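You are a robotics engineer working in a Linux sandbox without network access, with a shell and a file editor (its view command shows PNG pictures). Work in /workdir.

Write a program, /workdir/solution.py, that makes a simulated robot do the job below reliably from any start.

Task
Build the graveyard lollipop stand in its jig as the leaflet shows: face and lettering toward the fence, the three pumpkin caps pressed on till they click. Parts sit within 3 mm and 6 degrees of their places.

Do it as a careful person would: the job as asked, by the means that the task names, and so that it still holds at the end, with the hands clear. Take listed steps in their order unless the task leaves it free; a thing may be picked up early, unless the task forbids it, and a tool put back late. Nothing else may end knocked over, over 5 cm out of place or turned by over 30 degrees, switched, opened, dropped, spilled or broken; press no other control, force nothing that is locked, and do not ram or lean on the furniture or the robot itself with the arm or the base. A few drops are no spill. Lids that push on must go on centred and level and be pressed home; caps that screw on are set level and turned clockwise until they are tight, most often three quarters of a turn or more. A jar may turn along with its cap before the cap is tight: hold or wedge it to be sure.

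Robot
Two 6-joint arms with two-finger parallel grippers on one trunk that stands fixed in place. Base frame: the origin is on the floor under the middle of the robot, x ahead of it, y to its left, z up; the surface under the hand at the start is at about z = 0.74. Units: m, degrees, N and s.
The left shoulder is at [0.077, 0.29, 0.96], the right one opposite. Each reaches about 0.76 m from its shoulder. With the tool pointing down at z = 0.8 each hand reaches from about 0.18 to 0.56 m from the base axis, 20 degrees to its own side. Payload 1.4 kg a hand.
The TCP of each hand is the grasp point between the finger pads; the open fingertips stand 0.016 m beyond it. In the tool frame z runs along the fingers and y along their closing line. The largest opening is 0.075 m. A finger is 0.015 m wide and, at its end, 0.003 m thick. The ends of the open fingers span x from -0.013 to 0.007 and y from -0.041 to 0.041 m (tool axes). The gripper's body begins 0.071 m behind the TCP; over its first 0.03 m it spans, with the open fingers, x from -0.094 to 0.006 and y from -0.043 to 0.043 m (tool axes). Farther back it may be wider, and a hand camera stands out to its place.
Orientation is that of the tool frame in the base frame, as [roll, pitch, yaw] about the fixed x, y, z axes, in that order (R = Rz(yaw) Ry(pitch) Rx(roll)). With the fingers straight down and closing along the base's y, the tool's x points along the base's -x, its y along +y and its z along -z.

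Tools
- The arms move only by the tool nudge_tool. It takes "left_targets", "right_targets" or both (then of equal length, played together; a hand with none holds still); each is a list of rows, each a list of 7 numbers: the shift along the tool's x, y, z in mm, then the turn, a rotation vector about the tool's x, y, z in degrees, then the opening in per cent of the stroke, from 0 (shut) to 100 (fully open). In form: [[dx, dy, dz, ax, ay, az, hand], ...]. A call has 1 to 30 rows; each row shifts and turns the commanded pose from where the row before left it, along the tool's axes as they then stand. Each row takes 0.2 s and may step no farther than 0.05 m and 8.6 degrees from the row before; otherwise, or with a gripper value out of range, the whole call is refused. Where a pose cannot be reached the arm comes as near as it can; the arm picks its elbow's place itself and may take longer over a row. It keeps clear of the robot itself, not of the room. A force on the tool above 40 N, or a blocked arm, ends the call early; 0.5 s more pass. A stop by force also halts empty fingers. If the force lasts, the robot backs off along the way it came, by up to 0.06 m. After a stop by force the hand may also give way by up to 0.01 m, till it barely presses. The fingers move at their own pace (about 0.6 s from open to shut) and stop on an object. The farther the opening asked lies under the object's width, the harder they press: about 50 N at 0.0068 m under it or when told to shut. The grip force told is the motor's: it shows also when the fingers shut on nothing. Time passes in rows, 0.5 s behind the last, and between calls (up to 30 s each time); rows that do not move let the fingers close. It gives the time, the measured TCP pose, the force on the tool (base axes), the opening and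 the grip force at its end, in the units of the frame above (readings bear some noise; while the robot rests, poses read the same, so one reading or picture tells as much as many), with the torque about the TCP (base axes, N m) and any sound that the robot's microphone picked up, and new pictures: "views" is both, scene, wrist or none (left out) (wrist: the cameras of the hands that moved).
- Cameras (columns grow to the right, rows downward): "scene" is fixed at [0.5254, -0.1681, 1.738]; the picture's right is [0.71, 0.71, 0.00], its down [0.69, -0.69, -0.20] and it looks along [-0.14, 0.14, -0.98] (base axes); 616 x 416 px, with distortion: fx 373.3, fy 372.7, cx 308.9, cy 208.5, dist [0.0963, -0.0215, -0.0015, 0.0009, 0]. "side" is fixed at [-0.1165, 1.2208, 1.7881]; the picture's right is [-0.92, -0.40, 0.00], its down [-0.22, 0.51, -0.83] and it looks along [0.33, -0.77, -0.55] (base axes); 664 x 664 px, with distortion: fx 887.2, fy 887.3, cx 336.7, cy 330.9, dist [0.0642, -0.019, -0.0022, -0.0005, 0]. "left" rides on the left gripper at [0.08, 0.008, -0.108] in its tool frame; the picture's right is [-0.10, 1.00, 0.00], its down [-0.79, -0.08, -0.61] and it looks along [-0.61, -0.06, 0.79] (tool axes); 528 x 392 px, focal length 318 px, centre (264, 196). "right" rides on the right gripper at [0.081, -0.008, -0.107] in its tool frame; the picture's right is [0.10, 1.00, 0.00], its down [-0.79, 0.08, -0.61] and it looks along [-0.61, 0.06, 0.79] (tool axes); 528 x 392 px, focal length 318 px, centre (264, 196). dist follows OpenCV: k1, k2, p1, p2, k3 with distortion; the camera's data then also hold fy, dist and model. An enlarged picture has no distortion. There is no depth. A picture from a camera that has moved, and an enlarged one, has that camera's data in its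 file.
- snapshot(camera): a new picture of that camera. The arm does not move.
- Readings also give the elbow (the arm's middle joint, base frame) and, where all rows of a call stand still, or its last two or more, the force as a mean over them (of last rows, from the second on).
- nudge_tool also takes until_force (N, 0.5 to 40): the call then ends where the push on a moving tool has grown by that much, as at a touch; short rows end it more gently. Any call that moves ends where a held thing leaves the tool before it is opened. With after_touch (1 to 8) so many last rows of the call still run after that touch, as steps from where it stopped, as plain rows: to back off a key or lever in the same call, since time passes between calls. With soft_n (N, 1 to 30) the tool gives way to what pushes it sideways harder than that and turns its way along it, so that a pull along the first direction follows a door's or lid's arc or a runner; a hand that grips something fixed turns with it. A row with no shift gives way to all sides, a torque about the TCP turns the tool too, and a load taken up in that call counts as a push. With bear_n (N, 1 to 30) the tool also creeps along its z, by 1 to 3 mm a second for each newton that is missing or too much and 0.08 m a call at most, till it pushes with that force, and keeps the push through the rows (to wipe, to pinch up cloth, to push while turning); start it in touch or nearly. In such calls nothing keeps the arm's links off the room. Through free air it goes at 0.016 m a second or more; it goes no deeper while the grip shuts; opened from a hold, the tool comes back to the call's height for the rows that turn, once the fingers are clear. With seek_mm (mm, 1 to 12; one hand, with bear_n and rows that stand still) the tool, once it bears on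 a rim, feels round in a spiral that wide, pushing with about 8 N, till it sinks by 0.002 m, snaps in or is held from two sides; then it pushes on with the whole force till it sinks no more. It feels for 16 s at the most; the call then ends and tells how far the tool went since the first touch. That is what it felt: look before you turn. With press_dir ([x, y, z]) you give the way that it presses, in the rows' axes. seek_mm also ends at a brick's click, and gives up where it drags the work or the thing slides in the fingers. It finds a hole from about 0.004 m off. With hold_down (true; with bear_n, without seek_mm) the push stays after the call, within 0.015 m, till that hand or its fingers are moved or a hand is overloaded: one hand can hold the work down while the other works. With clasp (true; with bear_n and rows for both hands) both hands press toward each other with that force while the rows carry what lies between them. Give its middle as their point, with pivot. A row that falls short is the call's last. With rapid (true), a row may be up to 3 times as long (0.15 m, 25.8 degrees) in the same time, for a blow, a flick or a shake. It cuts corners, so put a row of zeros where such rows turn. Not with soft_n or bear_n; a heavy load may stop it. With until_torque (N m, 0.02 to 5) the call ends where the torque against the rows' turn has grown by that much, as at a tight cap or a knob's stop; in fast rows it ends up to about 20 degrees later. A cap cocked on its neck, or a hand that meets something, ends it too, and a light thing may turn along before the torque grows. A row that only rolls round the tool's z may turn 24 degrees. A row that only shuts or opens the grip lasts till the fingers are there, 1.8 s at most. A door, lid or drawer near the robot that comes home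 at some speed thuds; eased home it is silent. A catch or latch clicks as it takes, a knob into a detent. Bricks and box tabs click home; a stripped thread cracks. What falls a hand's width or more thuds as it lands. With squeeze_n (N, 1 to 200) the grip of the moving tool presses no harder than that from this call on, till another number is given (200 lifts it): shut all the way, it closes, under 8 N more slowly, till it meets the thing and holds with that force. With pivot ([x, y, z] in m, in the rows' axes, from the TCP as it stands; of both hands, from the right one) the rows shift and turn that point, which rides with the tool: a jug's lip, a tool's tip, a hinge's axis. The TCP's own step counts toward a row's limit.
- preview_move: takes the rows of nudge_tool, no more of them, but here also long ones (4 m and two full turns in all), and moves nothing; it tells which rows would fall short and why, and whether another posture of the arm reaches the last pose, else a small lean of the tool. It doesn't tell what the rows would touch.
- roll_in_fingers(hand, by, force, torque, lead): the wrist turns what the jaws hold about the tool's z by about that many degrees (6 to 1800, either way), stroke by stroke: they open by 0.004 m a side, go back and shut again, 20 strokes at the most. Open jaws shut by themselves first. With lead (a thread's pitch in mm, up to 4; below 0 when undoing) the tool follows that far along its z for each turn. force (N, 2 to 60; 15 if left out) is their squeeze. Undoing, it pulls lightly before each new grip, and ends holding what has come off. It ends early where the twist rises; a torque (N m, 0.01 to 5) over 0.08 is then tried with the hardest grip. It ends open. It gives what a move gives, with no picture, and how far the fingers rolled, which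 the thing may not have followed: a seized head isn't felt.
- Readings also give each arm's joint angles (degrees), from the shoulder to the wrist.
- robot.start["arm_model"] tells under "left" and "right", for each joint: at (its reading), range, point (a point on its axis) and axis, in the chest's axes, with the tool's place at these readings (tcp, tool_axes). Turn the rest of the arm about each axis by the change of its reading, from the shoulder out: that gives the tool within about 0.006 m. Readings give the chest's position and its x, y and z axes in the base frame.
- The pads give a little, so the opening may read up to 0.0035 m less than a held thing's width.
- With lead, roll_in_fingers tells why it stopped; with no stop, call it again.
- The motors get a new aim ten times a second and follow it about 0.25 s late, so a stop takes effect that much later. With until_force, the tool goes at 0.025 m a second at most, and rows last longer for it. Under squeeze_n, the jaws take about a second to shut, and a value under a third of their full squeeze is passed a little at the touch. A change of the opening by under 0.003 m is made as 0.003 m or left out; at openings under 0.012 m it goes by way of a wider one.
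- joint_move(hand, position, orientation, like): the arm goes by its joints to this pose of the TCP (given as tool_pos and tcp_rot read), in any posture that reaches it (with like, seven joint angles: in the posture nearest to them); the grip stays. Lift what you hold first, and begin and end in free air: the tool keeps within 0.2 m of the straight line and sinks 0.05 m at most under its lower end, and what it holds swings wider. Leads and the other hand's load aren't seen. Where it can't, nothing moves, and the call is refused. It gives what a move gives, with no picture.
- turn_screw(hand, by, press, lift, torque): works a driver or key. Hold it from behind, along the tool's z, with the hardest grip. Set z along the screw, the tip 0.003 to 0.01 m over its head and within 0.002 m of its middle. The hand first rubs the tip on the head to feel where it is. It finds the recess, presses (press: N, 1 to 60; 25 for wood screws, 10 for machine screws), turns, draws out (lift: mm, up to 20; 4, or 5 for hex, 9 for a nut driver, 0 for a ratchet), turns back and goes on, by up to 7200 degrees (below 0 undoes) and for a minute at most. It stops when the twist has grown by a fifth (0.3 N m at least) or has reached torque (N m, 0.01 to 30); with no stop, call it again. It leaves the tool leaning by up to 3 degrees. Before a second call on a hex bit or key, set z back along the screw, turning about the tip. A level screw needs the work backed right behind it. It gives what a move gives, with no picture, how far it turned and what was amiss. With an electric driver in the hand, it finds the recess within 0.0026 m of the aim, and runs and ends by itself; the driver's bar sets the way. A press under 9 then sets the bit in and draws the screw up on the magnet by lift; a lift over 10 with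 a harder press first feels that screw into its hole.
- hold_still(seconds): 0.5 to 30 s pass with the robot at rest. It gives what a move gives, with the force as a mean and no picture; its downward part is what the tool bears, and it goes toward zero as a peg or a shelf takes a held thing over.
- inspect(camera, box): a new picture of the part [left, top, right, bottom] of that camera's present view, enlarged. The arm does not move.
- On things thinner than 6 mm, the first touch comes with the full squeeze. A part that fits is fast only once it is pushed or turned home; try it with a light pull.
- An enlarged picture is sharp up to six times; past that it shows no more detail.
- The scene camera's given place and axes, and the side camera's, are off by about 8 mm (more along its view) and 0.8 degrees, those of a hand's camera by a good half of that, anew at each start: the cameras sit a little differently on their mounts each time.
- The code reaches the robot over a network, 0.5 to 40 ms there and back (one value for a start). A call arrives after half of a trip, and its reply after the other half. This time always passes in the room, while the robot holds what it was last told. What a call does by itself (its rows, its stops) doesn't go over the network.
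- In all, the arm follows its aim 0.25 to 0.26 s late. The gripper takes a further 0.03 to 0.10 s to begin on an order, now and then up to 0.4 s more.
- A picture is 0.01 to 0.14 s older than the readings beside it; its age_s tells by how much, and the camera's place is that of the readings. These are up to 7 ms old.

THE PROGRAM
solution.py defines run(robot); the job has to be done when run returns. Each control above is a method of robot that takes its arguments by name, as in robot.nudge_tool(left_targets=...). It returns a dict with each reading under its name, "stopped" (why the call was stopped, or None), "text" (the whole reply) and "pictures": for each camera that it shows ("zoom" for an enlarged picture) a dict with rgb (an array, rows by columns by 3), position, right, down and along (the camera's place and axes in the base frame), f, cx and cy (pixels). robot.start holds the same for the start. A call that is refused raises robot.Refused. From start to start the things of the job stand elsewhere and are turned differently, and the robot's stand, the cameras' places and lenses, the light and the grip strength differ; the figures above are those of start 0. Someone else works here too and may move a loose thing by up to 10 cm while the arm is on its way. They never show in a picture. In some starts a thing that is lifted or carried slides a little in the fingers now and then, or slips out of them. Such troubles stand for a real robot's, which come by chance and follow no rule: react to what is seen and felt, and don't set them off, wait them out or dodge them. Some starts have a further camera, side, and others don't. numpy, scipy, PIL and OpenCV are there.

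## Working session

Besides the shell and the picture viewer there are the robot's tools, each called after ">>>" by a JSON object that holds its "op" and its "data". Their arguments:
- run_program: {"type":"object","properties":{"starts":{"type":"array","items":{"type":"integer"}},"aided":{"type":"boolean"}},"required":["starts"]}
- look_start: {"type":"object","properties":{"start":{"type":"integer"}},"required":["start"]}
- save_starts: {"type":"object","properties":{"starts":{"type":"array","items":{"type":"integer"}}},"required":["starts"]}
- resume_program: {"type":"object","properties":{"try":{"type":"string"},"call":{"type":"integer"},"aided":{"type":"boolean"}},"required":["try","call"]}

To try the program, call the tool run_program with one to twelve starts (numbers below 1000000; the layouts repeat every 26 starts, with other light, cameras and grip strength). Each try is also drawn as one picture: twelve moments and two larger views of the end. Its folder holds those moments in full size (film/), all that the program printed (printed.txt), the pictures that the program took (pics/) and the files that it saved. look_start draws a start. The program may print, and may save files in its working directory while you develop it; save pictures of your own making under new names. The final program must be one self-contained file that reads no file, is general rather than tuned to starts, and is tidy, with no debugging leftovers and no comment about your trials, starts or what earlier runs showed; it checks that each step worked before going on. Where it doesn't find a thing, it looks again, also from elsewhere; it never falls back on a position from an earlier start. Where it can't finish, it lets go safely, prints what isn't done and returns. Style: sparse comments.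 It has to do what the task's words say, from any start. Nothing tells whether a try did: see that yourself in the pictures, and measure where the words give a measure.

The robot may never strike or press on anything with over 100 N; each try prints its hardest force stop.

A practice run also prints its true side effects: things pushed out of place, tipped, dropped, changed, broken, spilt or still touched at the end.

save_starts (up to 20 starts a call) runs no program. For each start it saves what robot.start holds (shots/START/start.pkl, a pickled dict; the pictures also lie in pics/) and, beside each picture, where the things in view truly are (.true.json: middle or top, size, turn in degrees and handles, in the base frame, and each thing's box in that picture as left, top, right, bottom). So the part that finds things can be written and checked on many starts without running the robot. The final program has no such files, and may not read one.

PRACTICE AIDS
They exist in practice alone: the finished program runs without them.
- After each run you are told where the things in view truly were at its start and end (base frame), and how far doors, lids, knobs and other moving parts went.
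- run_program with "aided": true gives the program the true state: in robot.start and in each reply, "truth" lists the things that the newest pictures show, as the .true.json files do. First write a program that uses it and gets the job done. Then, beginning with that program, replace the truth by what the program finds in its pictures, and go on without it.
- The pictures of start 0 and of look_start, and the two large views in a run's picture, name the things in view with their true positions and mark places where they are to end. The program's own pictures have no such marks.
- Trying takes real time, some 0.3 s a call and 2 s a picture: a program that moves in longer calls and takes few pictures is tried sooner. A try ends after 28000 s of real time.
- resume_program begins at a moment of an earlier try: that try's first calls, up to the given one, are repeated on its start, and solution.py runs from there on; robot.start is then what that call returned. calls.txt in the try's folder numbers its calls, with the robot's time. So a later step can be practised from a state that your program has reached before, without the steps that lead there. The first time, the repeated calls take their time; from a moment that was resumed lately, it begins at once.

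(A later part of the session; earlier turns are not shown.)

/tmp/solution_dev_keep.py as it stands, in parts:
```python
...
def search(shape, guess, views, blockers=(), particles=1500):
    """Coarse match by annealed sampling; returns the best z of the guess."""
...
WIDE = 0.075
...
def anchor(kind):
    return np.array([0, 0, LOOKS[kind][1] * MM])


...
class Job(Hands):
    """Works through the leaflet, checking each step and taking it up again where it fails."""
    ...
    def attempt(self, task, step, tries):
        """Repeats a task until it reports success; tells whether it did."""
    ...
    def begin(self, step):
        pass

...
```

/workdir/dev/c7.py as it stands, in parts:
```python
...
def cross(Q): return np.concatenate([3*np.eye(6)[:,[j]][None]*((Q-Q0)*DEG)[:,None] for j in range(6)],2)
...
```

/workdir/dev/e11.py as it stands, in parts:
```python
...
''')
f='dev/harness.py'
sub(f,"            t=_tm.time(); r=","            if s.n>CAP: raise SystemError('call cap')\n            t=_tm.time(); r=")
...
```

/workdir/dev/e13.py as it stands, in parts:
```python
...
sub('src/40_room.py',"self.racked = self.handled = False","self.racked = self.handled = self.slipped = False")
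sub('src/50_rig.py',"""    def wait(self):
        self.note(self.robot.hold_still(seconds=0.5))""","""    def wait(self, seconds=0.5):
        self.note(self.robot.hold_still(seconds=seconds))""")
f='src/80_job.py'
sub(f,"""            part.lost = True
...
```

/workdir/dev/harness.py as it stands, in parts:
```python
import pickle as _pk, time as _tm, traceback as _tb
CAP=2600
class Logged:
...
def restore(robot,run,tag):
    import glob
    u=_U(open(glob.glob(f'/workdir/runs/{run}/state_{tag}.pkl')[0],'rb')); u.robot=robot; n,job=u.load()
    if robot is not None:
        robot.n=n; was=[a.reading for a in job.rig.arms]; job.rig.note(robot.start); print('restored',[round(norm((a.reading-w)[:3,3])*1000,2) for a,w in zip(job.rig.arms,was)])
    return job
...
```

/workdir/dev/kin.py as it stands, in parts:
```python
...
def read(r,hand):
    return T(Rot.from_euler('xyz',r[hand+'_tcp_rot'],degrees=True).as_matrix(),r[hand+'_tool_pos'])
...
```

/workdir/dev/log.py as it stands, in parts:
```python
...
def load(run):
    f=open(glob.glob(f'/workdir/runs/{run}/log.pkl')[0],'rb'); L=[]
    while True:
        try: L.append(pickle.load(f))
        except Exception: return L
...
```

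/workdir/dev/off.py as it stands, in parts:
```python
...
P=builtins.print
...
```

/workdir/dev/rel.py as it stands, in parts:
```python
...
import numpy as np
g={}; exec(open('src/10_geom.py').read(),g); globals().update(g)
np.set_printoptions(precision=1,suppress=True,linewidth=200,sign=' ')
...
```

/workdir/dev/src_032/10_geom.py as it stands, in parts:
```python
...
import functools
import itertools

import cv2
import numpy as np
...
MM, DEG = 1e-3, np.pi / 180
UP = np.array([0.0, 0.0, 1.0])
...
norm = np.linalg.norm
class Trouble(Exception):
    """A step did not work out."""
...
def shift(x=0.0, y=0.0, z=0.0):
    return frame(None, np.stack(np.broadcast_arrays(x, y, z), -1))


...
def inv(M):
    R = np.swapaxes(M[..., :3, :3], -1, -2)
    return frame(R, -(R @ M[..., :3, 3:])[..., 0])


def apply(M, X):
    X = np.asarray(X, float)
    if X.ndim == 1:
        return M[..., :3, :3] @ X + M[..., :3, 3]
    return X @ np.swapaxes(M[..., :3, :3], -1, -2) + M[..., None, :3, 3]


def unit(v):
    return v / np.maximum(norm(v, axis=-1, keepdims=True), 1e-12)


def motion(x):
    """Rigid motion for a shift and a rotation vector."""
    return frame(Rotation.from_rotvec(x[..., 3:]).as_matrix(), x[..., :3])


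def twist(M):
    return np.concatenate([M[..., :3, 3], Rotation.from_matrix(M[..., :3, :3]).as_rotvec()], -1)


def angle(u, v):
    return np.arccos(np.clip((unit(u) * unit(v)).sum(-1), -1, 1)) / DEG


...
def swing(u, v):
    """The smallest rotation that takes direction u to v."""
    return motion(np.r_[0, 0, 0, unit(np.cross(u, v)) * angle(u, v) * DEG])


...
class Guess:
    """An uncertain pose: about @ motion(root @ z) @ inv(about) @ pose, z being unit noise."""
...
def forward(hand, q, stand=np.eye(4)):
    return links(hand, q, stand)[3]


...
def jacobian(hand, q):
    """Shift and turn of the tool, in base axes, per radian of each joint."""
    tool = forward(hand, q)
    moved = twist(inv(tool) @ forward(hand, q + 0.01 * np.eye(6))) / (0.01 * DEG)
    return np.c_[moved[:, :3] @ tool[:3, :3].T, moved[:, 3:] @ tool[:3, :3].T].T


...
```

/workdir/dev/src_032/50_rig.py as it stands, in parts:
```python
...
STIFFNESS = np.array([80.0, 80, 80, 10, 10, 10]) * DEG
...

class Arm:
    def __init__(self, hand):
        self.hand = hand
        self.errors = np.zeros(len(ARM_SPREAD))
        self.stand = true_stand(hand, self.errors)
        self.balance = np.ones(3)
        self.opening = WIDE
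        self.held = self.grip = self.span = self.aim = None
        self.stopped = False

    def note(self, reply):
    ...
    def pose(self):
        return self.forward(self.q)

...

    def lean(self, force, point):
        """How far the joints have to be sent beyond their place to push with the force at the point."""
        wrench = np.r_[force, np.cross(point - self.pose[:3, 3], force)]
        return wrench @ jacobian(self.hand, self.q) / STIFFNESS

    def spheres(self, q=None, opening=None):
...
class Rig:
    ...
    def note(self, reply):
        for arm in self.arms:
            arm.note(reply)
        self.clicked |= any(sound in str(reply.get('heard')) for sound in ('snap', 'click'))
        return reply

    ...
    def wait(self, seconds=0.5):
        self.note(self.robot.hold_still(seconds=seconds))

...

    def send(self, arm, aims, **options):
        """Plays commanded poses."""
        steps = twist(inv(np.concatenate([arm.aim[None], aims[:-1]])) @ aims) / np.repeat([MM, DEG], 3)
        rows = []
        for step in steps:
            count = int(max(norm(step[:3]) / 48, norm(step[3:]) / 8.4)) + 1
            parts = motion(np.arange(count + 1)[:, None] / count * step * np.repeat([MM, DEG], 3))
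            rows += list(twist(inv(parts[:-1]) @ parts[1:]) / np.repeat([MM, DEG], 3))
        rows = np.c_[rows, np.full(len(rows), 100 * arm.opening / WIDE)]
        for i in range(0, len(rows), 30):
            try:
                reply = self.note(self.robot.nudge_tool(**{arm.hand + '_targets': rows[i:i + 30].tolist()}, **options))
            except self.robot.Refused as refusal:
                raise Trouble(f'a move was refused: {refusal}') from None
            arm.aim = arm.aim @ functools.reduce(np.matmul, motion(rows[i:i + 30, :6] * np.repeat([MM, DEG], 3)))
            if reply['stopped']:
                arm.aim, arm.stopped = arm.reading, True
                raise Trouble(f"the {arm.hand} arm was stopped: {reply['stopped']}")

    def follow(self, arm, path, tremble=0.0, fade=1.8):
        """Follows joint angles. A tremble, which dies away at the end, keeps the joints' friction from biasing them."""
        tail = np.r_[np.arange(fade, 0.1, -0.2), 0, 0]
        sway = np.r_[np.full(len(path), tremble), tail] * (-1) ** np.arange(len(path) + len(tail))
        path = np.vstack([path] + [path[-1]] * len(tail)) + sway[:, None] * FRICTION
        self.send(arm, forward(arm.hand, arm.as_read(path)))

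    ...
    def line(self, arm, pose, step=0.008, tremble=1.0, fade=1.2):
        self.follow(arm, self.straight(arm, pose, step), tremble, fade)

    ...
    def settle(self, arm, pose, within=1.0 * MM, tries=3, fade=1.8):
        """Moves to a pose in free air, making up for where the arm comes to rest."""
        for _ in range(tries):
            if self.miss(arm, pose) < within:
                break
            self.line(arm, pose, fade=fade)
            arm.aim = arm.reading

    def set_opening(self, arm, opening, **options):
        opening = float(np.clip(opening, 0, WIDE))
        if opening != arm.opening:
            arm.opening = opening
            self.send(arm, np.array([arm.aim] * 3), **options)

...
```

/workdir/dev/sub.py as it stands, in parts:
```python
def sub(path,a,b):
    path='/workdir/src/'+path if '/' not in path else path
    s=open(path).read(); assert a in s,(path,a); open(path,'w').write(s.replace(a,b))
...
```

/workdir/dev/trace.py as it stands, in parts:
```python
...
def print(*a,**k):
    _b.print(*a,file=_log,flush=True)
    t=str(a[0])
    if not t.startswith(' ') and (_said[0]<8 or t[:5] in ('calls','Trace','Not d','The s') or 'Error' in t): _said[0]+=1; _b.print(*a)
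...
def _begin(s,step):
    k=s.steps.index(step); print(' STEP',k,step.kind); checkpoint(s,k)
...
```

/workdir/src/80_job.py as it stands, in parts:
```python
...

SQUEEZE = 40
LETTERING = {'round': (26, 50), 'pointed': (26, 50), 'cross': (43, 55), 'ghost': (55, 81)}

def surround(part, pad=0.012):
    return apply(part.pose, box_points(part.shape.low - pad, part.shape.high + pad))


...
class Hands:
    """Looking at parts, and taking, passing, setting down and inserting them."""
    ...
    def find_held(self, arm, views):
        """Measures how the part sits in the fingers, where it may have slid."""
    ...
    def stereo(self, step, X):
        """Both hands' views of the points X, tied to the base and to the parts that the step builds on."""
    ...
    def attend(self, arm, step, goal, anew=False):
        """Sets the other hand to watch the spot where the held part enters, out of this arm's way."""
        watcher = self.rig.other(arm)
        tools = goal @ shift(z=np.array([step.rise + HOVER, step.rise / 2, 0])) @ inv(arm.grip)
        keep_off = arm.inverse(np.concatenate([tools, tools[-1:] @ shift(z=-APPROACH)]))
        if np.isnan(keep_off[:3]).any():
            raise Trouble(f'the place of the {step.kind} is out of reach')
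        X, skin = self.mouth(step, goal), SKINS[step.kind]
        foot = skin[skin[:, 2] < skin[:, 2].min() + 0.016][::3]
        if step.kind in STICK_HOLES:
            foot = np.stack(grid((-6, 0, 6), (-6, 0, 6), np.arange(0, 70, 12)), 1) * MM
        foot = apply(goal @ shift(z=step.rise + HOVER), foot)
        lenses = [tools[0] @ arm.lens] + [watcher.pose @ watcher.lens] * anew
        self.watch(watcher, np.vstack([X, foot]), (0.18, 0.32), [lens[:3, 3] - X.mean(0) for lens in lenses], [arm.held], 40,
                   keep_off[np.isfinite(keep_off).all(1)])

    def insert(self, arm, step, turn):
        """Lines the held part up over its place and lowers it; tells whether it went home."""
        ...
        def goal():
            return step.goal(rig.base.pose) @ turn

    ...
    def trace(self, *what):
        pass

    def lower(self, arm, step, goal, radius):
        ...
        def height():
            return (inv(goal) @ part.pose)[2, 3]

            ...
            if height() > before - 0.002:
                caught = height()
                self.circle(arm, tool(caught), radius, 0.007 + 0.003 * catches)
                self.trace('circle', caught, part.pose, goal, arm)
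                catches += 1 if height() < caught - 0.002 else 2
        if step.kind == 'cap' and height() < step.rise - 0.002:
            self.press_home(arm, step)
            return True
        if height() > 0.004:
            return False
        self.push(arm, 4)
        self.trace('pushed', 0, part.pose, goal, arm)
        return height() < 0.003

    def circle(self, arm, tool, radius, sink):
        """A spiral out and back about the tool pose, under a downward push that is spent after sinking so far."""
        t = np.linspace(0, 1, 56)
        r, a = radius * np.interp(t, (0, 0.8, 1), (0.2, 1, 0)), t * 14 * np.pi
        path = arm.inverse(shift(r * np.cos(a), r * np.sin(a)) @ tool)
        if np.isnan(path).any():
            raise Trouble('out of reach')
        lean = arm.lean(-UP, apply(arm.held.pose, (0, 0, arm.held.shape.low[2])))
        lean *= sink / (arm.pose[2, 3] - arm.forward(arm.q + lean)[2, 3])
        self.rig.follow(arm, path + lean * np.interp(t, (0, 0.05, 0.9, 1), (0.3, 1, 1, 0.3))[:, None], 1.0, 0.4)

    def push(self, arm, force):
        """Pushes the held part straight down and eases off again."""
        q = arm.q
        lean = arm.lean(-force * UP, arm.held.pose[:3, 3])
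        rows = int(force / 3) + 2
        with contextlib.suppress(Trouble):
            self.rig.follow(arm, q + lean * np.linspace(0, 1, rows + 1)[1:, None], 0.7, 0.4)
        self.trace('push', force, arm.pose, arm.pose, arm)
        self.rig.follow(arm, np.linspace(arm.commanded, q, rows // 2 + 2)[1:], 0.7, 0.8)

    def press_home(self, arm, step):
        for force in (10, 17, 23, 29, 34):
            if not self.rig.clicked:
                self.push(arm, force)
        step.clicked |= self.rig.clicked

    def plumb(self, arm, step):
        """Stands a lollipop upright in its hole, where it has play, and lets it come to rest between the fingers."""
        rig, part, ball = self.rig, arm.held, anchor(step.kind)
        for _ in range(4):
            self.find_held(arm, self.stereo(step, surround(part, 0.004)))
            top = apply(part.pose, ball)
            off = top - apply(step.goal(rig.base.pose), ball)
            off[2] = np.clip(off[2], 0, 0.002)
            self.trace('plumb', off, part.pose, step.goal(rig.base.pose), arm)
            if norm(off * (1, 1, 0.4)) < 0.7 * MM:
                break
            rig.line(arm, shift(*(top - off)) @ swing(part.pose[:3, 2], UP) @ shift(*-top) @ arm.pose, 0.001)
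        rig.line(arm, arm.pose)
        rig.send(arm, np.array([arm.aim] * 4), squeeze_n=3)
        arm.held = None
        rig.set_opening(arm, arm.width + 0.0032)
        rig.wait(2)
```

```bash
cd /workdir && python3 - <<'EOF'
import sys; sys.path.insert(0,'dev')
from sub import sub, between
sub('src/10_geom.py','import itertools\n','import itertools\nimport re\n')
f='src/50_rig.py'
sub(f,'''class Arm:
    def __init__''','''def rows_through(start, aims):
    """Steps of permitted length through the poses, and for each step the pose that it heads for."""
    steps = twist(inv(np.concatenate([start[None], aims[:-1]])) @ aims)
    counts = np.maximum(norm(steps[:, :3], axis=1) / 0.048, norm(steps[:, 3:], axis=1) / DEG / 8.4).astype(int) + 1
    ways = [motion(np.linspace(0, 1, count + 1)[:, None] * step) for step, count in zip(steps, counts)]
    return np.vstack([twist(inv(way[:-1]) @ way[1:]) for way in ways]), np.repeat(np.arange(len(aims)), counts)


class Arm:
    def __init__''')
sub(f,'''    def lean(self, force, point):
        """How far the joints have to be sent beyond their place to push with the force at the point."""
        wrench = np.r_[force, np.cross(point - self.pose[:3, 3], force)]
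        return wrench @ jacobian(self.hand, self.q) / STIFFNESS
''','''    def lean(self, q, point):
        """How far the joints have to be sent beyond the posture q for each newton of downward push at the point."""
        wrench = -np.r_[UP, np.cross(point - self.forward(q)[:3, 3], UP)]
        return wrench @ jacobian(self.hand, q) / STIFFNESS
''')
s=open(f).read()
a=s.index('    def send(self'); b=s.index('    def follow(self')
s=s[:a]+'''    def send(self, arm, aims, spare=4, **options):
        """Plays commanded poses. A few that the arm cannot reach are left out; at more it stops before them."""
        while len(aims):
            steps, heads = rows_through(arm.aim, aims)
            rows = np.c_[steps[:30, :3] / MM, steps[:30, 3:] / DEG, np.full(len(steps[:30]), 100 * arm.opening / WIDE)]
            targets = {arm.hand + '_targets': rows.tolist()}
            short = norm(steps) > 1e-6 and re.search(r'short: row (\\d+)', self.call('preview_move', **targets)['text'])
            if short:
                beyond = heads[int(short[1]) - 1]
                print('      SHORT', short.string[:150])  # dev
                if not spare:
                    self.send(arm, aims[:beyond], 0, **options)
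                    raise Trouble(f'the {arm.hand} arm cannot go on')
                aims, spare = np.delete(aims, beyond, 0), spare - 1
                continue
            reply = self.note(self.call('nudge_tool', **targets, **options))
            if reply['stopped']:
                arm.aim, arm.stopped = arm.reading, True
                raise Trouble(f"the {arm.hand} arm was stopped: {reply['stopped']}")
            arm.aim = functools.reduce(np.matmul, motion(steps[:30]), arm.aim)
            aims = aims[np.unique(heads[30:])]

    def call(self, tool, **arguments):
        try:
            return getattr(self.robot, tool)(**arguments)
        except self.robot.Refused as refusal:
            raise Trouble(f'a move was refused: {refusal}') from None

'''+s[b:]
open(f,'w').write(s)
f='src/80_job.py'
sub(f,'''        if np.isnan(keep_off[:3]).any():
            raise Trouble(f'the place of the {step.kind} is out of reach')
''','''        if np.isnan(keep_off[2]).any():
            raise Trouble(f'the place of the {step.kind} is out of reach')
        pushes = np.linspace(0, PRESSES[-1] if step.kind == 'cap' else 2 * SEATING, 5)[1:, None]
        keep_off = np.vstack([keep_off, keep_off[2] + pushes * arm.lean(keep_off[2], goal[:3, 3])])
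''')
sub(f,'SQUEEZE = 40\n','SQUEEZE, SEATING, PRESSES = 40, 4, (10, 17, 23, 29, 34)\n')
sub(f,'''        if height() > 0.004:
            return False
        self.push(arm, 4)
        self.trace('pushed', 0, part.pose, goal, arm)
        return height() < 0.003
''','''        return height() < 0.004 and (inv(goal) @ self.push(arm, SEATING))[2, 3] < 0.003
''')
sub(f,"lean = arm.lean(-UP, apply(","lean = arm.lean(arm.q, apply(")
s=open(f).read()
a=s.index('    def push(self'); b=s.index('    def plumb(self')
s=s[:a]+'''    def push(self, arm, force):
        """Pushes the held part straight down and eases off again. Returns the part's pose under the push."""
        q, rows = arm.q, int(force / 3) + 2
        ramp = np.linspace(0, force, rows + 1)[1:, None]
        with contextlib.suppress(Trouble):
            self.rig.follow(arm, q + ramp * arm.lean(q, arm.held.pose[:3, 3]), 0.7, 0.4)
        self.trace('push', force, arm.pose, arm.pose, arm)
        pushed, eased = arm.held.pose, q + (arm.q - q) * SEATING / force
        self.rig.follow(arm, np.linspace(arm.commanded, eased, rows // 2 + 2)[1:], 0.7, 0.8)
        return pushed

    def press_home(self, arm, step):
        for force in PRESSES:
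            if not self.rig.clicked:
                self.push(arm, force)
        step.clicked |= self.rig.clicked

'''+s[b:]
open(f,'w').write(s)
sub('dev/harness.py','CAP=2600','CAP=4500')
EOF
cat > dev/lolly.py <<'EOF'

import random as _rnd
def _plumb(self, arm, step):
    rig, part, ball = self.rig, arm.held, anchor(step.kind)
    for go in range(9):
        h=_rnd.choice((-1.0,0.8,2.5))*MM; sq=_rnd.choice((1,3,10)); 
        if go==0: sq=3
        else:
            rig.settle(arm, shift(*(apply(part.pose,pinch)-apply(arm.pose@arm.grip,pinch)))@arm.pose, 1.0*MM, 2, fade=1.0)
            rig.set_opening(arm,0,squeeze_n=sq); rig.wait(1)
            arm.held, arm.grip = part, inv(arm.pose)@part.pose
        for it in range(4):
            self.find_held(arm, self.stereo(step, surround(part, 0.004)))
            top = apply(part.pose, ball)
            off = top - apply(step.goal(rig.base.pose), ball) - h*UP
            self.trace('plumb', off, part.pose, step.goal(rig.base.pose), arm)
            if norm(off * (1, 1, 0.3)) < 0.7 * MM or it==3:
                break
            if off[2]<-1.5*MM or off[2]>2.5*MM: arm.aim=arm.reading
            rig.line(arm, shift(*(top - off)) @ swing(part.pose[:3, 2], UP) @ shift(*-top) @ arm.pose, 0.001)
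        pinch=np.array([0,0,inv(arm.grip)[2,3]]) if arm.span<0.01 else ball
        before=arm.pose; lean0=part.pose[:3,2]; F0=arm.force; foot=part.pose[:3,3]-step.goal(rig.base.pose)[:3,3]
        side=unit(before[:3,1]*(1,1,0)); away=np.cross(side,UP); away*=np.sign(away@before[:3,2]); A=np.array([away,side,UP])
        inhand=apply(arm.grip,pinch)
        if go==0: rig.send(arm, np.array([arm.aim] * 4), squeeze_n=sq)
        arm.held = None; w=arm.width
        rig.set_opening(arm, arm.width + 0.0032)
        rig.wait(2)
        moved=arm.pose[:3,3]-before[:3,3]; F1=arm.force
        fit=self.fit(part, Guess(part.pose,(0.7,0.7,1.5),(3,3,1),part.pose), self.stereo(step, surround(part, 0.004)))
        lean1=part.pose[:3,2]
        print('    TRIAL',step.kind,go,arm.hand,'span',round(arm.span*1000),'w',round(w*1000,1),round(arm.width*1000,1),'tilt',round(angle(before[:3,2],-UP)),'ctilt',round(90-angle(before[:3,1],UP)),'h',h*1000,'sq',sq,'off',(A@(off+h*UP)*1000).round(1),'foot',(A@foot*1000).round(1)[:2],'in',(inhand*1000).round(1),
              'moved',(A@moved*1000).round(1),'dF',(A@(F1-F0)).round(1),'lean0',(A@lean0/DEG).round(1)[:2],'lean1',(A@lean1/DEG).round(1)[:2],bool(fit))
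        if not fit: break
    step.tried=True
Hands.plumb=_plumb
_sits=Job.sits
Job.sits=lambda s,step: _sits(s,step) or getattr(step,'tried',False)
def _begin2(s,step):
    if s.steps.index(step)>4: raise Trouble('stop')
    _begin(s,step)
Job.begin=_begin2
def _w2(s):
    s.steps[0].done=s.steps[1].done=True
    for step in s.steps[2:]:
        s.begin(step); step.done=s.attempt(s.build,step,6)
Job.work=_w2
EOF
./build.sh dev/trace.py dev/lolly.py dev/harness.py && python3 /tmp/smoke.py && cat dev/off.py && python3 - <<'EOF'
exec(open('/workdir/dev/rep.py').read())
class R:
    class Refused(Exception): pass
    def __init__(s,L): s.L=L; s.n=0; s.calls=[]
    def preview_move(s,**k):
        rows=list(k.values())[0]; s.calls.append(('p',len(rows)))
        return {'text':'right hand would fall short: row 3, 4 (row' if len(s.calls) in s.bad else 'every row is in reach'}
    def nudge_tool(s,**k):
        s.calls.append(('n',len(list(k.values())[0]))); return s.L
L=load('032_start27')[0][2]; L['stopped']=None
job=restore(None,'032_start27','2'); rig=job.rig
for bad in ((),(1,2),(1,2,3,4,5)):
    rig.robot=R(L); rig.robot.bad=bad; arm=rig.arms[1]; a0=arm.aim
    aims=a0@shift(z=np.r_[np.arange(1,29)*0.01,0.5,0.51,0.52])
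    try: rig.send(arm,aims)
    except Trouble as t: P(t)
    P(rig.robot.calls,(inv(a0)@arm.aim)[2,3])
rig.robot=R(L); rig.robot.bad=(); rig.set_opening(arm,0.02); P(rig.robot.calls)
EOF
```

```text
2837 solution.py
ok
import sys,os,time,builtins; sys.path.insert(0,'/workdir/dev'); os.chdir('/tmp')
exec(open('/workdir/solution.py').read())
P=builtins.print
np.set_printoptions(precision=1,suppress=True,linewidth=200)
def gaps(rig,arm,q,opening=None):
    X,r=arm.spheres(q[None],opening)
    return {t.kind+str(k):round(gap_to_things(X,r,[t])[0]*1000,1) for k,t in enumerate(rig.loose()) if gap_to_things(X,r,[t])[0]<0.02}
[('p', 30), ('n', 30), ('p', 5), ('n', 5)] 0.5200000000000001
[('p', 30), ('p', 30), ('p', 30), ('n', 30), ('p', 3), ('n', 3)] 0.5200000000000001
the right arm cannot go on
[('p', 30), ('p', 30), ('p', 30), ('p', 30), ('p', 30), ('p', 2), ('n', 2)] 0.020000000000000018
[('n', 3)]
```

>>> {"op": "run_program", "data": {"starts": [3,14,5,6,9,10,12,15]}}

```text
start 3: the simulator could not run this start; take another

start 14: the program ran to its end; ended at 1740 s after 1224 calls; force stops 0; side effects: none; picture: runs/034_start14/film.png
truly, at the start (base frame, m): pegged tree half middle [0.587, -0.34, 0.816], turned -74.0 degrees; forked tree half middle [0.652, -0.32, 0.817], turned -74.0 degrees; round gravestone middle [0.464, -0.418, 0.782], turned -74.0 degrees; cross gravestone middle [0.531, -0.398, 0.788], turned -74.0 degrees; pointed gravestone middle [0.441, -0.341, 0.786], turned -74.0 degrees; plywood ghost middle [0.508, -0.321, 0.796], turned -74.0 degrees; fence post middle [0.467, 0.177, 0.748], turned -113.0 degrees; fence post middle [0.418, -0.015, 0.768], turned 166.0 degrees; fence post middle [0.462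, 0.063, 0.768], turned -90.0 degrees; fence rail middle [0.479, -0.099, 0.756], turned -95.0 degrees; yellow ball lollipop middle [0.361, 0.195, 0.748], turned 68.0 degrees; purple ball lollipop middle [0.366, 0.073, 0.748], turned 67.0 degrees; red ball lollipop middle [0.346, -0.062, 0.748], turned 87.0 degrees; pumpkin cap middle [0.563, 0.236, 0.771], turned -109.0 degrees; pumpkin cap middle [0.624, 0.214, 0.771], turned -109.0 degrees; pumpkin cap middle [0.685, 0.193, 0.771], turned -109.0 degrees
truly, at the end (base frame, m): pegged tree half middle [0.587, -0.34, 0.816], turned -74.0 degrees; forked tree half middle [0.652, -0.32, 0.817], turned -74.0 degrees; round gravestone middle [0.464, -0.418, 0.782], turned -74.0 degrees; cross gravestone middle [0.531, -0.398, 0.788], turned -74.0 degrees; pointed gravestone middle [0.441, -0.341, 0.786], turned -74.0 degrees; plywood ghost middle [0.508, -0.321, 0.796], turned -74.0 degrees; fence post middle [0.467, 0.177, 0.748], turned -113.0 degrees; fence post middle [0.418, -0.015, 0.768], turned 166.0 degrees; fence post middle [0.462, 0.063, 0.768], turned -90.0 degrees; fence rail middle [0.479, -0.099, 0.756], turned -95.0 degrees; yellow ball lollipop middle [0.651, 0.027, 0.799], turned 45.0 degrees; purple ball lollipop middle [0.651, -0.012, 0.799], turned 146.0 degrees; red ball lollipop middle [0.652, -0.048, 0.8], turned 136.0 degrees; pumpkin cap middle [0.563, 0.236, 0.771], turned -109.0 degrees; pumpkin cap middle [0.624, 0.214, 0.771], turned -110.0 degrees; pumpkin cap middle [0.685, 0.193, 0.771], turned -109.0 degrees
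red: the red has slipped out
stop
Not done: ghost, round, pointed, cross, post, post, post, rail, cap, cap, cap
calls 1224 real 2571 in calls 1684

start 5: the simulator could not run this start; take another

start 6: the program ran to its end; ended at 2662 s after 1921 calls; force stops 0; side effects: none; picture: runs/034_start6/film.png
truly, at the start (base frame, m): pegged tree half middle [0.519, -0.308, 0.816], turned -98.0 degrees; forked tree half middle [0.587, -0.318, 0.817], turned -98.0 degrees; round gravestone middle [0.375, -0.329, 0.782], turned -98.0 degrees; cross gravestone middle [0.445, -0.339, 0.788], turned -98.0 degrees; pointed gravestone middle [0.386, -0.25, 0.786], turned -98.0 degrees; plywood ghost middle [0.455, -0.259, 0.796], turned -98.0 degrees; fence post middle [0.606, 0.25, 0.747], turned 84.0 degrees; fence post middle [0.366, 0.03, 0.768], turned 149.0 degrees; fence post middle [0.691, 0.086, 0.768], turned 119.0 degrees; fence rail middle [0.423, -0.035, 0.756], turned -90.0 degrees; yellow ball lollipop middle [0.659, 0.177, 0.748], turned 23.0 degrees; purple ball lollipop middle [0.358, -0.095, 0.748], turned 167.0 degrees; red ball lollipop middle [0.297, 0.093, 0.748], turned 72.0 degrees; pumpkin cap middle [0.4, 0.284, 0.771], turned -92.0 degrees; pumpkin cap middle [0.465, 0.282, 0.771], turned -92.0 degrees; pumpkin cap middle [0.53, 0.279, 0.771], turned -92.0 degrees
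truly, at the end (base frame, m): pegged tree half middle [0.519, -0.308, 0.816], turned -98.0 degrees; forked tree half middle [0.587, -0.318, 0.817], turned -98.0 degrees; round gravestone middle [0.375, -0.329, 0.782], turned -98.0 degrees; cross gravestone middle [0.445, -0.339, 0.788], turned -98.0 degrees; pointed gravestone middle [0.386, -0.25, 0.786], turned -98.0 degrees; plywood ghost middle [0.455, -0.259, 0.796], turned -98.0 degrees; fence post middle [0.606, 0.25, 0.747], turned 84.0 degrees; fence post middle [0.366, 0.03, 0.768], turned 149.0 degrees; fence post middle [0.691, 0.086, 0.768], turned 119.0 degrees; fence rail middle [0.423, -0.035, 0.756], turned -90.0 degrees; yellow ball lollipop middle [0.602, 0.076, 0.799], turned -11.0 degrees; purple ball lollipop middle [0.602, 0.038, 0.799], turned -126.0 degrees; red ball lollipop middle [0.603, 0.002, 0.8], turned 101.0 degrees; pumpkin cap middle [0.4, 0.284, 0.771], turned -92.0 degrees; pumpkin cap middle [0.465, 0.282, 0.771], turned -92.0 degrees; pumpkin cap middle [0.53, 0.279, 0.771], turned -92.0 degrees
purple: the left arm cannot go on
red: the left arm was stopped: stopped in row 7 (left hand): the held thing left the tool; the commanded pose is now the measured one
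red: the right arm was stopped: stopped in row 5 (right hand): the held thing left the tool; the commanded pose is now the measured one
stop
Not done: ghost, round, pointed, cross, post, post, post, rail, cap, cap, cap
calls 1921 real 3813 in calls 2783

start 9: the program ran to its end; ended at 2848 s after 1954 calls; force stops 0; side effects: none; picture: runs/034_start9/film.png
truly, at the start (base frame, m): pegged tree half middle [0.508, -0.368, 0.816], turned -88.0 degrees; forked tree half middle [0.576, -0.366, 0.817], turned -88.0 degrees; round gravestone middle [0.369, -0.412, 0.782], turned -88.0 degrees; cross gravestone middle [0.439, -0.41, 0.788], turned -88.0 degrees; pointed gravestone middle [0.367, -0.332, 0.786], turned -88.0 degrees; plywood ghost middle [0.437, -0.33, 0.796], turned -88.0 degrees; fence post middle [0.264, 0.047, 0.768], turned -11.0 degrees; fence post middle [0.594, 0.246, 0.768], turned -12.0 degrees; fence post middle [0.575, 0.122, 0.768], turned -174.0 degrees; fence rail middle [0.385, -0.075, 0.756], turned -91.0 degrees; yellow ball lollipop middle [0.491, 0.149, 0.748], turned 12.0 degrees; purple ball lollipop middle [0.607, 0.002, 0.748], turned 175.0 degrees; red ball lollipop middle [0.283, -0.081, 0.748], turned -73.0 degrees; pumpkin cap middle [0.302, 0.217, 0.771], turned -80.0 degrees; pumpkin cap middle [0.366, 0.228, 0.771], turned -80.0 degrees; pumpkin cap middle [0.43, 0.238, 0.771], turned -80.0 degrees
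truly, at the end (base frame, m): pegged tree half middle [0.508, -0.368, 0.816], turned -88.0 degrees; forked tree half middle [0.576, -0.366, 0.817], turned -88.0 degrees; round gravestone middle [0.369, -0.412, 0.782], turned -88.0 degrees; cross gravestone middle [0.439, -0.41, 0.788], turned -88.0 degrees; pointed gravestone middle [0.367, -0.332, 0.786], turned -88.0 degrees; plywood ghost middle [0.437, -0.33, 0.796], turned -88.0 degrees; fence post middle [0.264, 0.047, 0.768], turned -11.0 degrees; fence post middle [0.594, 0.246, 0.768], turned -12.0 degrees; fence post middle [0.575, 0.122, 0.768], turned -174.0 degrees; fence rail middle [0.385, -0.075, 0.756], turned -91.0 degrees; yellow ball lollipop middle [0.551, 0.026, 0.799], turned 11.0 degrees; purple ball lollipop middle [0.55, -0.009, 0.799], turned 112.0 degrees; red ball lollipop middle [0.549, -0.052, 0.799], turned 38.0 degrees; pumpkin cap middle [0.302, 0.217, 0.771], turned -80.0 degrees; pumpkin cap middle [0.366, 0.228, 0.771], turned -80.0 degrees; pumpkin cap middle [0.43, 0.239, 0.771], turned -80.0 degrees
yellow: the left arm cannot go on
yellow: the left arm was stopped: stopped in row 4 (left hand): the held thing left the tool; the commanded pose is now the measured one
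yellow: the yellow is nowhere to be seen
stop
Not done: ghost, round, pointed, cross, post, post, post, rail, cap, cap, cap
calls 1954 real 3995 in calls 2879

start 10: the program ran to its end; ended at 2417 s after 1672 calls; force stops 0; side effects: none; picture: runs/034_start10/film.png
truly, at the start (base frame, m): pegged tree half middle [0.479, -0.4, 0.816], turned -96.0 degrees; forked tree half middle [0.547, -0.406, 0.817], turned -96.0 degrees; round gravestone middle [0.336, -0.425, 0.782], turned -96.0 degrees; cross gravestone middle [0.405, -0.432, 0.788], turned -96.0 degrees; pointed gravestone middle [0.344, -0.346, 0.786], turned -96.0 degrees; plywood ghost middle [0.413, -0.353, 0.796], turned -96.0 degrees; fence post middle [0.589, 0.026, 0.768], turned 167.0 degrees; fence post middle [0.43, 0.013, 0.768], turned 172.0 degrees; fence post middle [0.678, -0.065, 0.768], turned 15.0 degrees; fence rail middle [0.417, -0.166, 0.756], turned -78.0 degrees; yellow ball lollipop middle [0.313, -0.012, 0.748], turned -98.0 degrees; purple ball lollipop middle [0.365, 0.086, 0.748], turned 9.0 degrees; red ball lollipop middle [0.373, -0.227, 0.748], turned 144.0 degrees; pumpkin cap middle [0.509, 0.181, 0.771], turned -88.0 degrees; pumpkin cap middle [0.574, 0.183, 0.771], turned -88.0 degrees; pumpkin cap middle [0.639, 0.185, 0.771], turned -88.0 degrees
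truly, at the end (base frame, m): pegged tree half middle [0.479, -0.4, 0.816], turned -96.0 degrees; forked tree half middle [0.547, -0.406, 0.817], turned -96.0 degrees; round gravestone middle [0.336, -0.425, 0.782], turned -96.0 degrees; cross gravestone middle [0.405, -0.432, 0.788], turned -96.0 degrees; pointed gravestone middle [0.344, -0.346, 0.786], turned -96.0 degrees; plywood ghost middle [0.413, -0.353, 0.796], turned -96.0 degrees; fence post middle [0.589, 0.026, 0.768], turned 167.0 degrees; fence post middle [0.43, 0.013, 0.768], turned 172.0 degrees; fence post middle [0.678, -0.065, 0.768], turned 15.0 degrees; fence rail middle [0.417, -0.166, 0.756], turned -78.0 degrees; yellow ball lollipop middle [0.601, -0.026, 0.799], turned -79.0 degrees; purple ball lollipop middle [0.602, -0.061, 0.799], turned 169.0 degrees; red ball lollipop middle [0.599, -0.102, 0.799], turned 147.0 degrees; pumpkin cap middle [0.509, 0.181, 0.771], turned -88.0 degrees; pumpkin cap middle [0.574, 0.183, 0.771], turned -88.0 degrees; pumpkin cap middle [0.639, 0.185, 0.771], turned -88.0 degrees
red: the red has slipped out
the right arm cannot go on
Not done: ghost, round, pointed, cross, post, post, post, rail, cap, cap, cap
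calls 1672 real 3460 in calls 2443

start 12: the simulator could not run this start; take another

start 15: the program ran to its end; ended at 1757 s after 1229 calls; force stops 0; side effects: none; picture: runs/034_start15/film.png
truly, at the start (base frame, m): pegged tree half middle [0.548, -0.383, 0.816], turned -102.0 degrees; forked tree half middle [0.615, -0.398, 0.817], turned -102.0 degrees; round gravestone middle [0.403, -0.393, 0.782], turned -102.0 degrees; cross gravestone middle [0.472, -0.408, 0.788], turned -102.0 degrees; pointed gravestone middle [0.42, -0.315, 0.786], turned -102.0 degrees; plywood ghost middle [0.488, -0.33, 0.796], turned -102.0 degrees; fence post middle [0.357, 0.297, 0.768], turned -43.0 degrees; fence post middle [0.361, 0.259, 0.768], turned -97.0 degrees; fence post middle [0.695, -0.105, 0.768], turned -119.0 degrees; fence rail middle [0.433, -0.108, 0.756], turned -91.0 degrees; yellow ball lollipop middle [0.331, 0.017, 0.748], turned 30.0 degrees; purple ball lollipop middle [0.718, 0.141, 0.748], turned 172.0 degrees; red ball lollipop middle [0.39, 0.076, 0.748], turned -179.0 degrees; pumpkin cap middle [0.445, 0.203, 0.771], turned -85.0 degrees; pumpkin cap middle [0.51, 0.208, 0.771], turned -85.0 degrees; pumpkin cap middle [0.575, 0.213, 0.771], turned -85.0 degrees
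truly, at the end (base frame, m): pegged tree half middle [0.548, -0.383, 0.816], turned -102.0 degrees; forked tree half middle [0.615, -0.398, 0.817], turned -102.0 degrees; round gravestone middle [0.403, -0.393, 0.782], turned -102.0 degrees; cross gravestone middle [0.472, -0.408, 0.788], turned -102.0 degrees; pointed gravestone middle [0.42, -0.315, 0.786], turned -102.0 degrees; plywood ghost middle [0.488, -0.33, 0.796], turned -102.0 degrees; fence post middle [0.357, 0.297, 0.768], turned -43.0 degrees; fence post middle [0.361, 0.259, 0.768], turned -97.0 degrees; fence post middle [0.695, -0.105, 0.768], turned -119.0 degrees; fence rail middle [0.429, -0.109, 0.756], turned -70.0 degrees; yellow ball lollipop middle [0.605, 0.027, 0.799], turned 78.0 degrees; purple ball lollipop middle [0.605, -0.008, 0.799], turned 101.0 degrees; red ball lollipop middle [0.602, -0.046, 0.799], turned 91.0 degrees; pumpkin cap middle [0.445, 0.203, 0.771], turned -85.0 degrees; pumpkin cap middle [0.51, 0.208, 0.771], turned -85.0 degrees; pumpkin cap middle [0.575, 0.213, 0.771], turned -85.0 degrees
purple: the right arm was stopped: stopped in row 7 (right hand): the held thing left the tool; the commanded pose is now the measured one
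the left arm cannot go on
Not done: ghost, round, pointed, cross, post, post, post, rail, cap, cap, cap
calls 1229 real 2532 in calls 1644
```

```bash
cd /workdir; ls -d runs/034*; free -m | head -2; df -h /workdir | tail -1; grep -c SHORT runs/034*/trace.txt; grep -h -B1 SHORT runs/034*/trace.txt | cut -c1-190 | head -50
```

```text
runs/034_start10
runs/034_start12
runs/034_start14
runs/034_start15
runs/034_start3
runs/034_start5
runs/034_start6
runs/034_start9
               total        used        free      shared  buff/cache   available
Mem:            3984         376        3530          13         334        3607
/dev/vda        252G   11G   71G  13% /
runs/034_start10/trace.txt:5
runs/034_start12/trace.txt:0
runs/034_start14/trace.txt:0
runs/034_start15/trace.txt:5
runs/034_start3/trace.txt:0
runs/034_start5/trace.txt:0
runs/034_start6/trace.txt:7
runs/034_start9/trace.txt:5
    result 11.0 [ 0.1  0.  10.5] lean 0.0 -4.0 yaw 79
      SHORT right hand would fall short: row 24, 26 (row 24: the arm would meet the robot's body; short by 0.013 m and 2.0 degrees; no clear posture reaches the l
      SHORT right hand would fall short: row 24, 25 (row 24: the arm would meet the robot's body; short by 0.013 m and 2.0 degrees; no clear posture reaches the l
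      SHORT right hand would fall short: row 24 (row 24: the arm would meet the robot's body; short by 0.02 m and 2.0 degrees; no clear posture reaches the last p
      SHORT right hand would fall short: row 25 (row 25: the arm would meet the robot's body; short by 0.005 m and 2.0 degrees; no clear posture reaches the last 
      SHORT right hand would fall short: row 26 (row 26: the arm would meet the robot's body; short by 0.005 m and 2.0 degrees; no clear posture reaches the last 
--
    result 3.1 [ 1.2 -6.1  1.2] lean -3.8 4.6 yaw 20
      SHORT left hand would fall short: row 30 (row 30: the arm would meet the robot's body; short by 0.008 m and 1.0 degrees; no clear posture reaches the last p
      SHORT left hand would fall short: row 30 (row 30: the arm would meet the robot's body; short by 0.009 m and 1.0 degrees; no clear posture reaches the last p
      SHORT left hand would fall short: row 30 (row 30: the arm would meet the robot's body; short by 0.024 m and 2.0 degrees; no clear posture reaches the last p
      SHORT left hand would fall short: row 30 (row 30: the arm would meet the robot's body; short by 0.024 m and 2.0 degrees; no clear posture reaches the last p
      SHORT left hand would fall short: row 30 (row 30: the arm would meet the robot's body; short by 0.025 m and 3.0 degrees; no clear posture reaches the last p
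--
    TRIAL purple 4 left span 26 w 24.8 27.8 tilt 57 ctilt 1 h -1.0 sq 3 off [0.3 0.1 0.2] foot [-0.3 -0.3] in [5.6 0.4 8.5] moved [-0.8 -0.6 -2.9] dF [0.9 0.2 0.9] lean0 [0.4 0.3] lean1 [ 4.
      SHORT left hand would fall short: row 2 (row 2: joint 6 at its end (1 is at the shoulder); short by 0.005 m and 1.0 degrees; another posture of the arm reac
      SHORT left hand would fall short: row 3 (row 3: joint 6 at its end (1 is at the shoulder); short by 0.004 m and 1.0 degrees; another posture of the arm reac
--
    plumb [4.9 1.7 1.5] [-0.7  0.2  0.7  0.2  3.8 34.7] F [ 0.   0.2 -0.4] w 24.8 
      SHORT left hand would fall short: row 4 (row 4: joint 6 at its end (1 is at the shoulder); short by 0.004 m and 1.0 degrees; another posture of the arm reac
      SHORT left hand would fall short: row 5 (row 5: joint 6 at its end (1 is at the shoulder); short by 0.004 m and 1.0 degrees; another posture of the arm reac
      SHORT left hand would fall short: row 6 (row 6: joint 6 at its end (1 is at the shoulder); short by 0.006 m and 1.0 degrees; another posture of the arm reac
      SHORT left hand would fall short: row 7 (row 7: joint 6 at its end (1 is at the shoulder); short by 0.005 m and 1.0 degrees; another posture of the arm reac
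      SHORT left hand would fall short: row 8 (row 8: joint 6 at its end (1 is at the shoulder); short by 0.004 m and 1.0 degrees; another posture of the arm reac
--
    plumb [  6.9 -10.7   1.9] [  0.5  -2.1   5.1   2.    7.  -74.1] F [-1.7  3.8  4.8] w 25.6 
      SHORT left hand would fall short: row 6, 9, 12 (row 6: joint 4 at its end (1 is at the shoulder); short by 0.009 m and 3.0 degrees; no clear posture reaches
      SHORT left hand would fall short: row 6, 9, 12 (row 6: joint 4 at its end (1 is at the shoulder); short by 0.005 m and 2.0 degrees; no clear posture reaches
      SHORT left hand would fall short: row 6, 9 (row 6: joint 4 at its end (1 is at the shoulder); short by 0.011 m and 4.0 degrees; no clear posture reaches the
      SHORT left hand would fall short: row 6, 9 (row 6: joint 4 at its end (1 is at the shoulder); short by 0.007 m and 3.0 degrees; no clear posture reaches the
      SHORT left hand would fall short: row 6, 9 (row 6: joint 4 at its end (1 is at the shoulder); short by 0.013 m and 5.0 degrees; no clear posture reaches the
```

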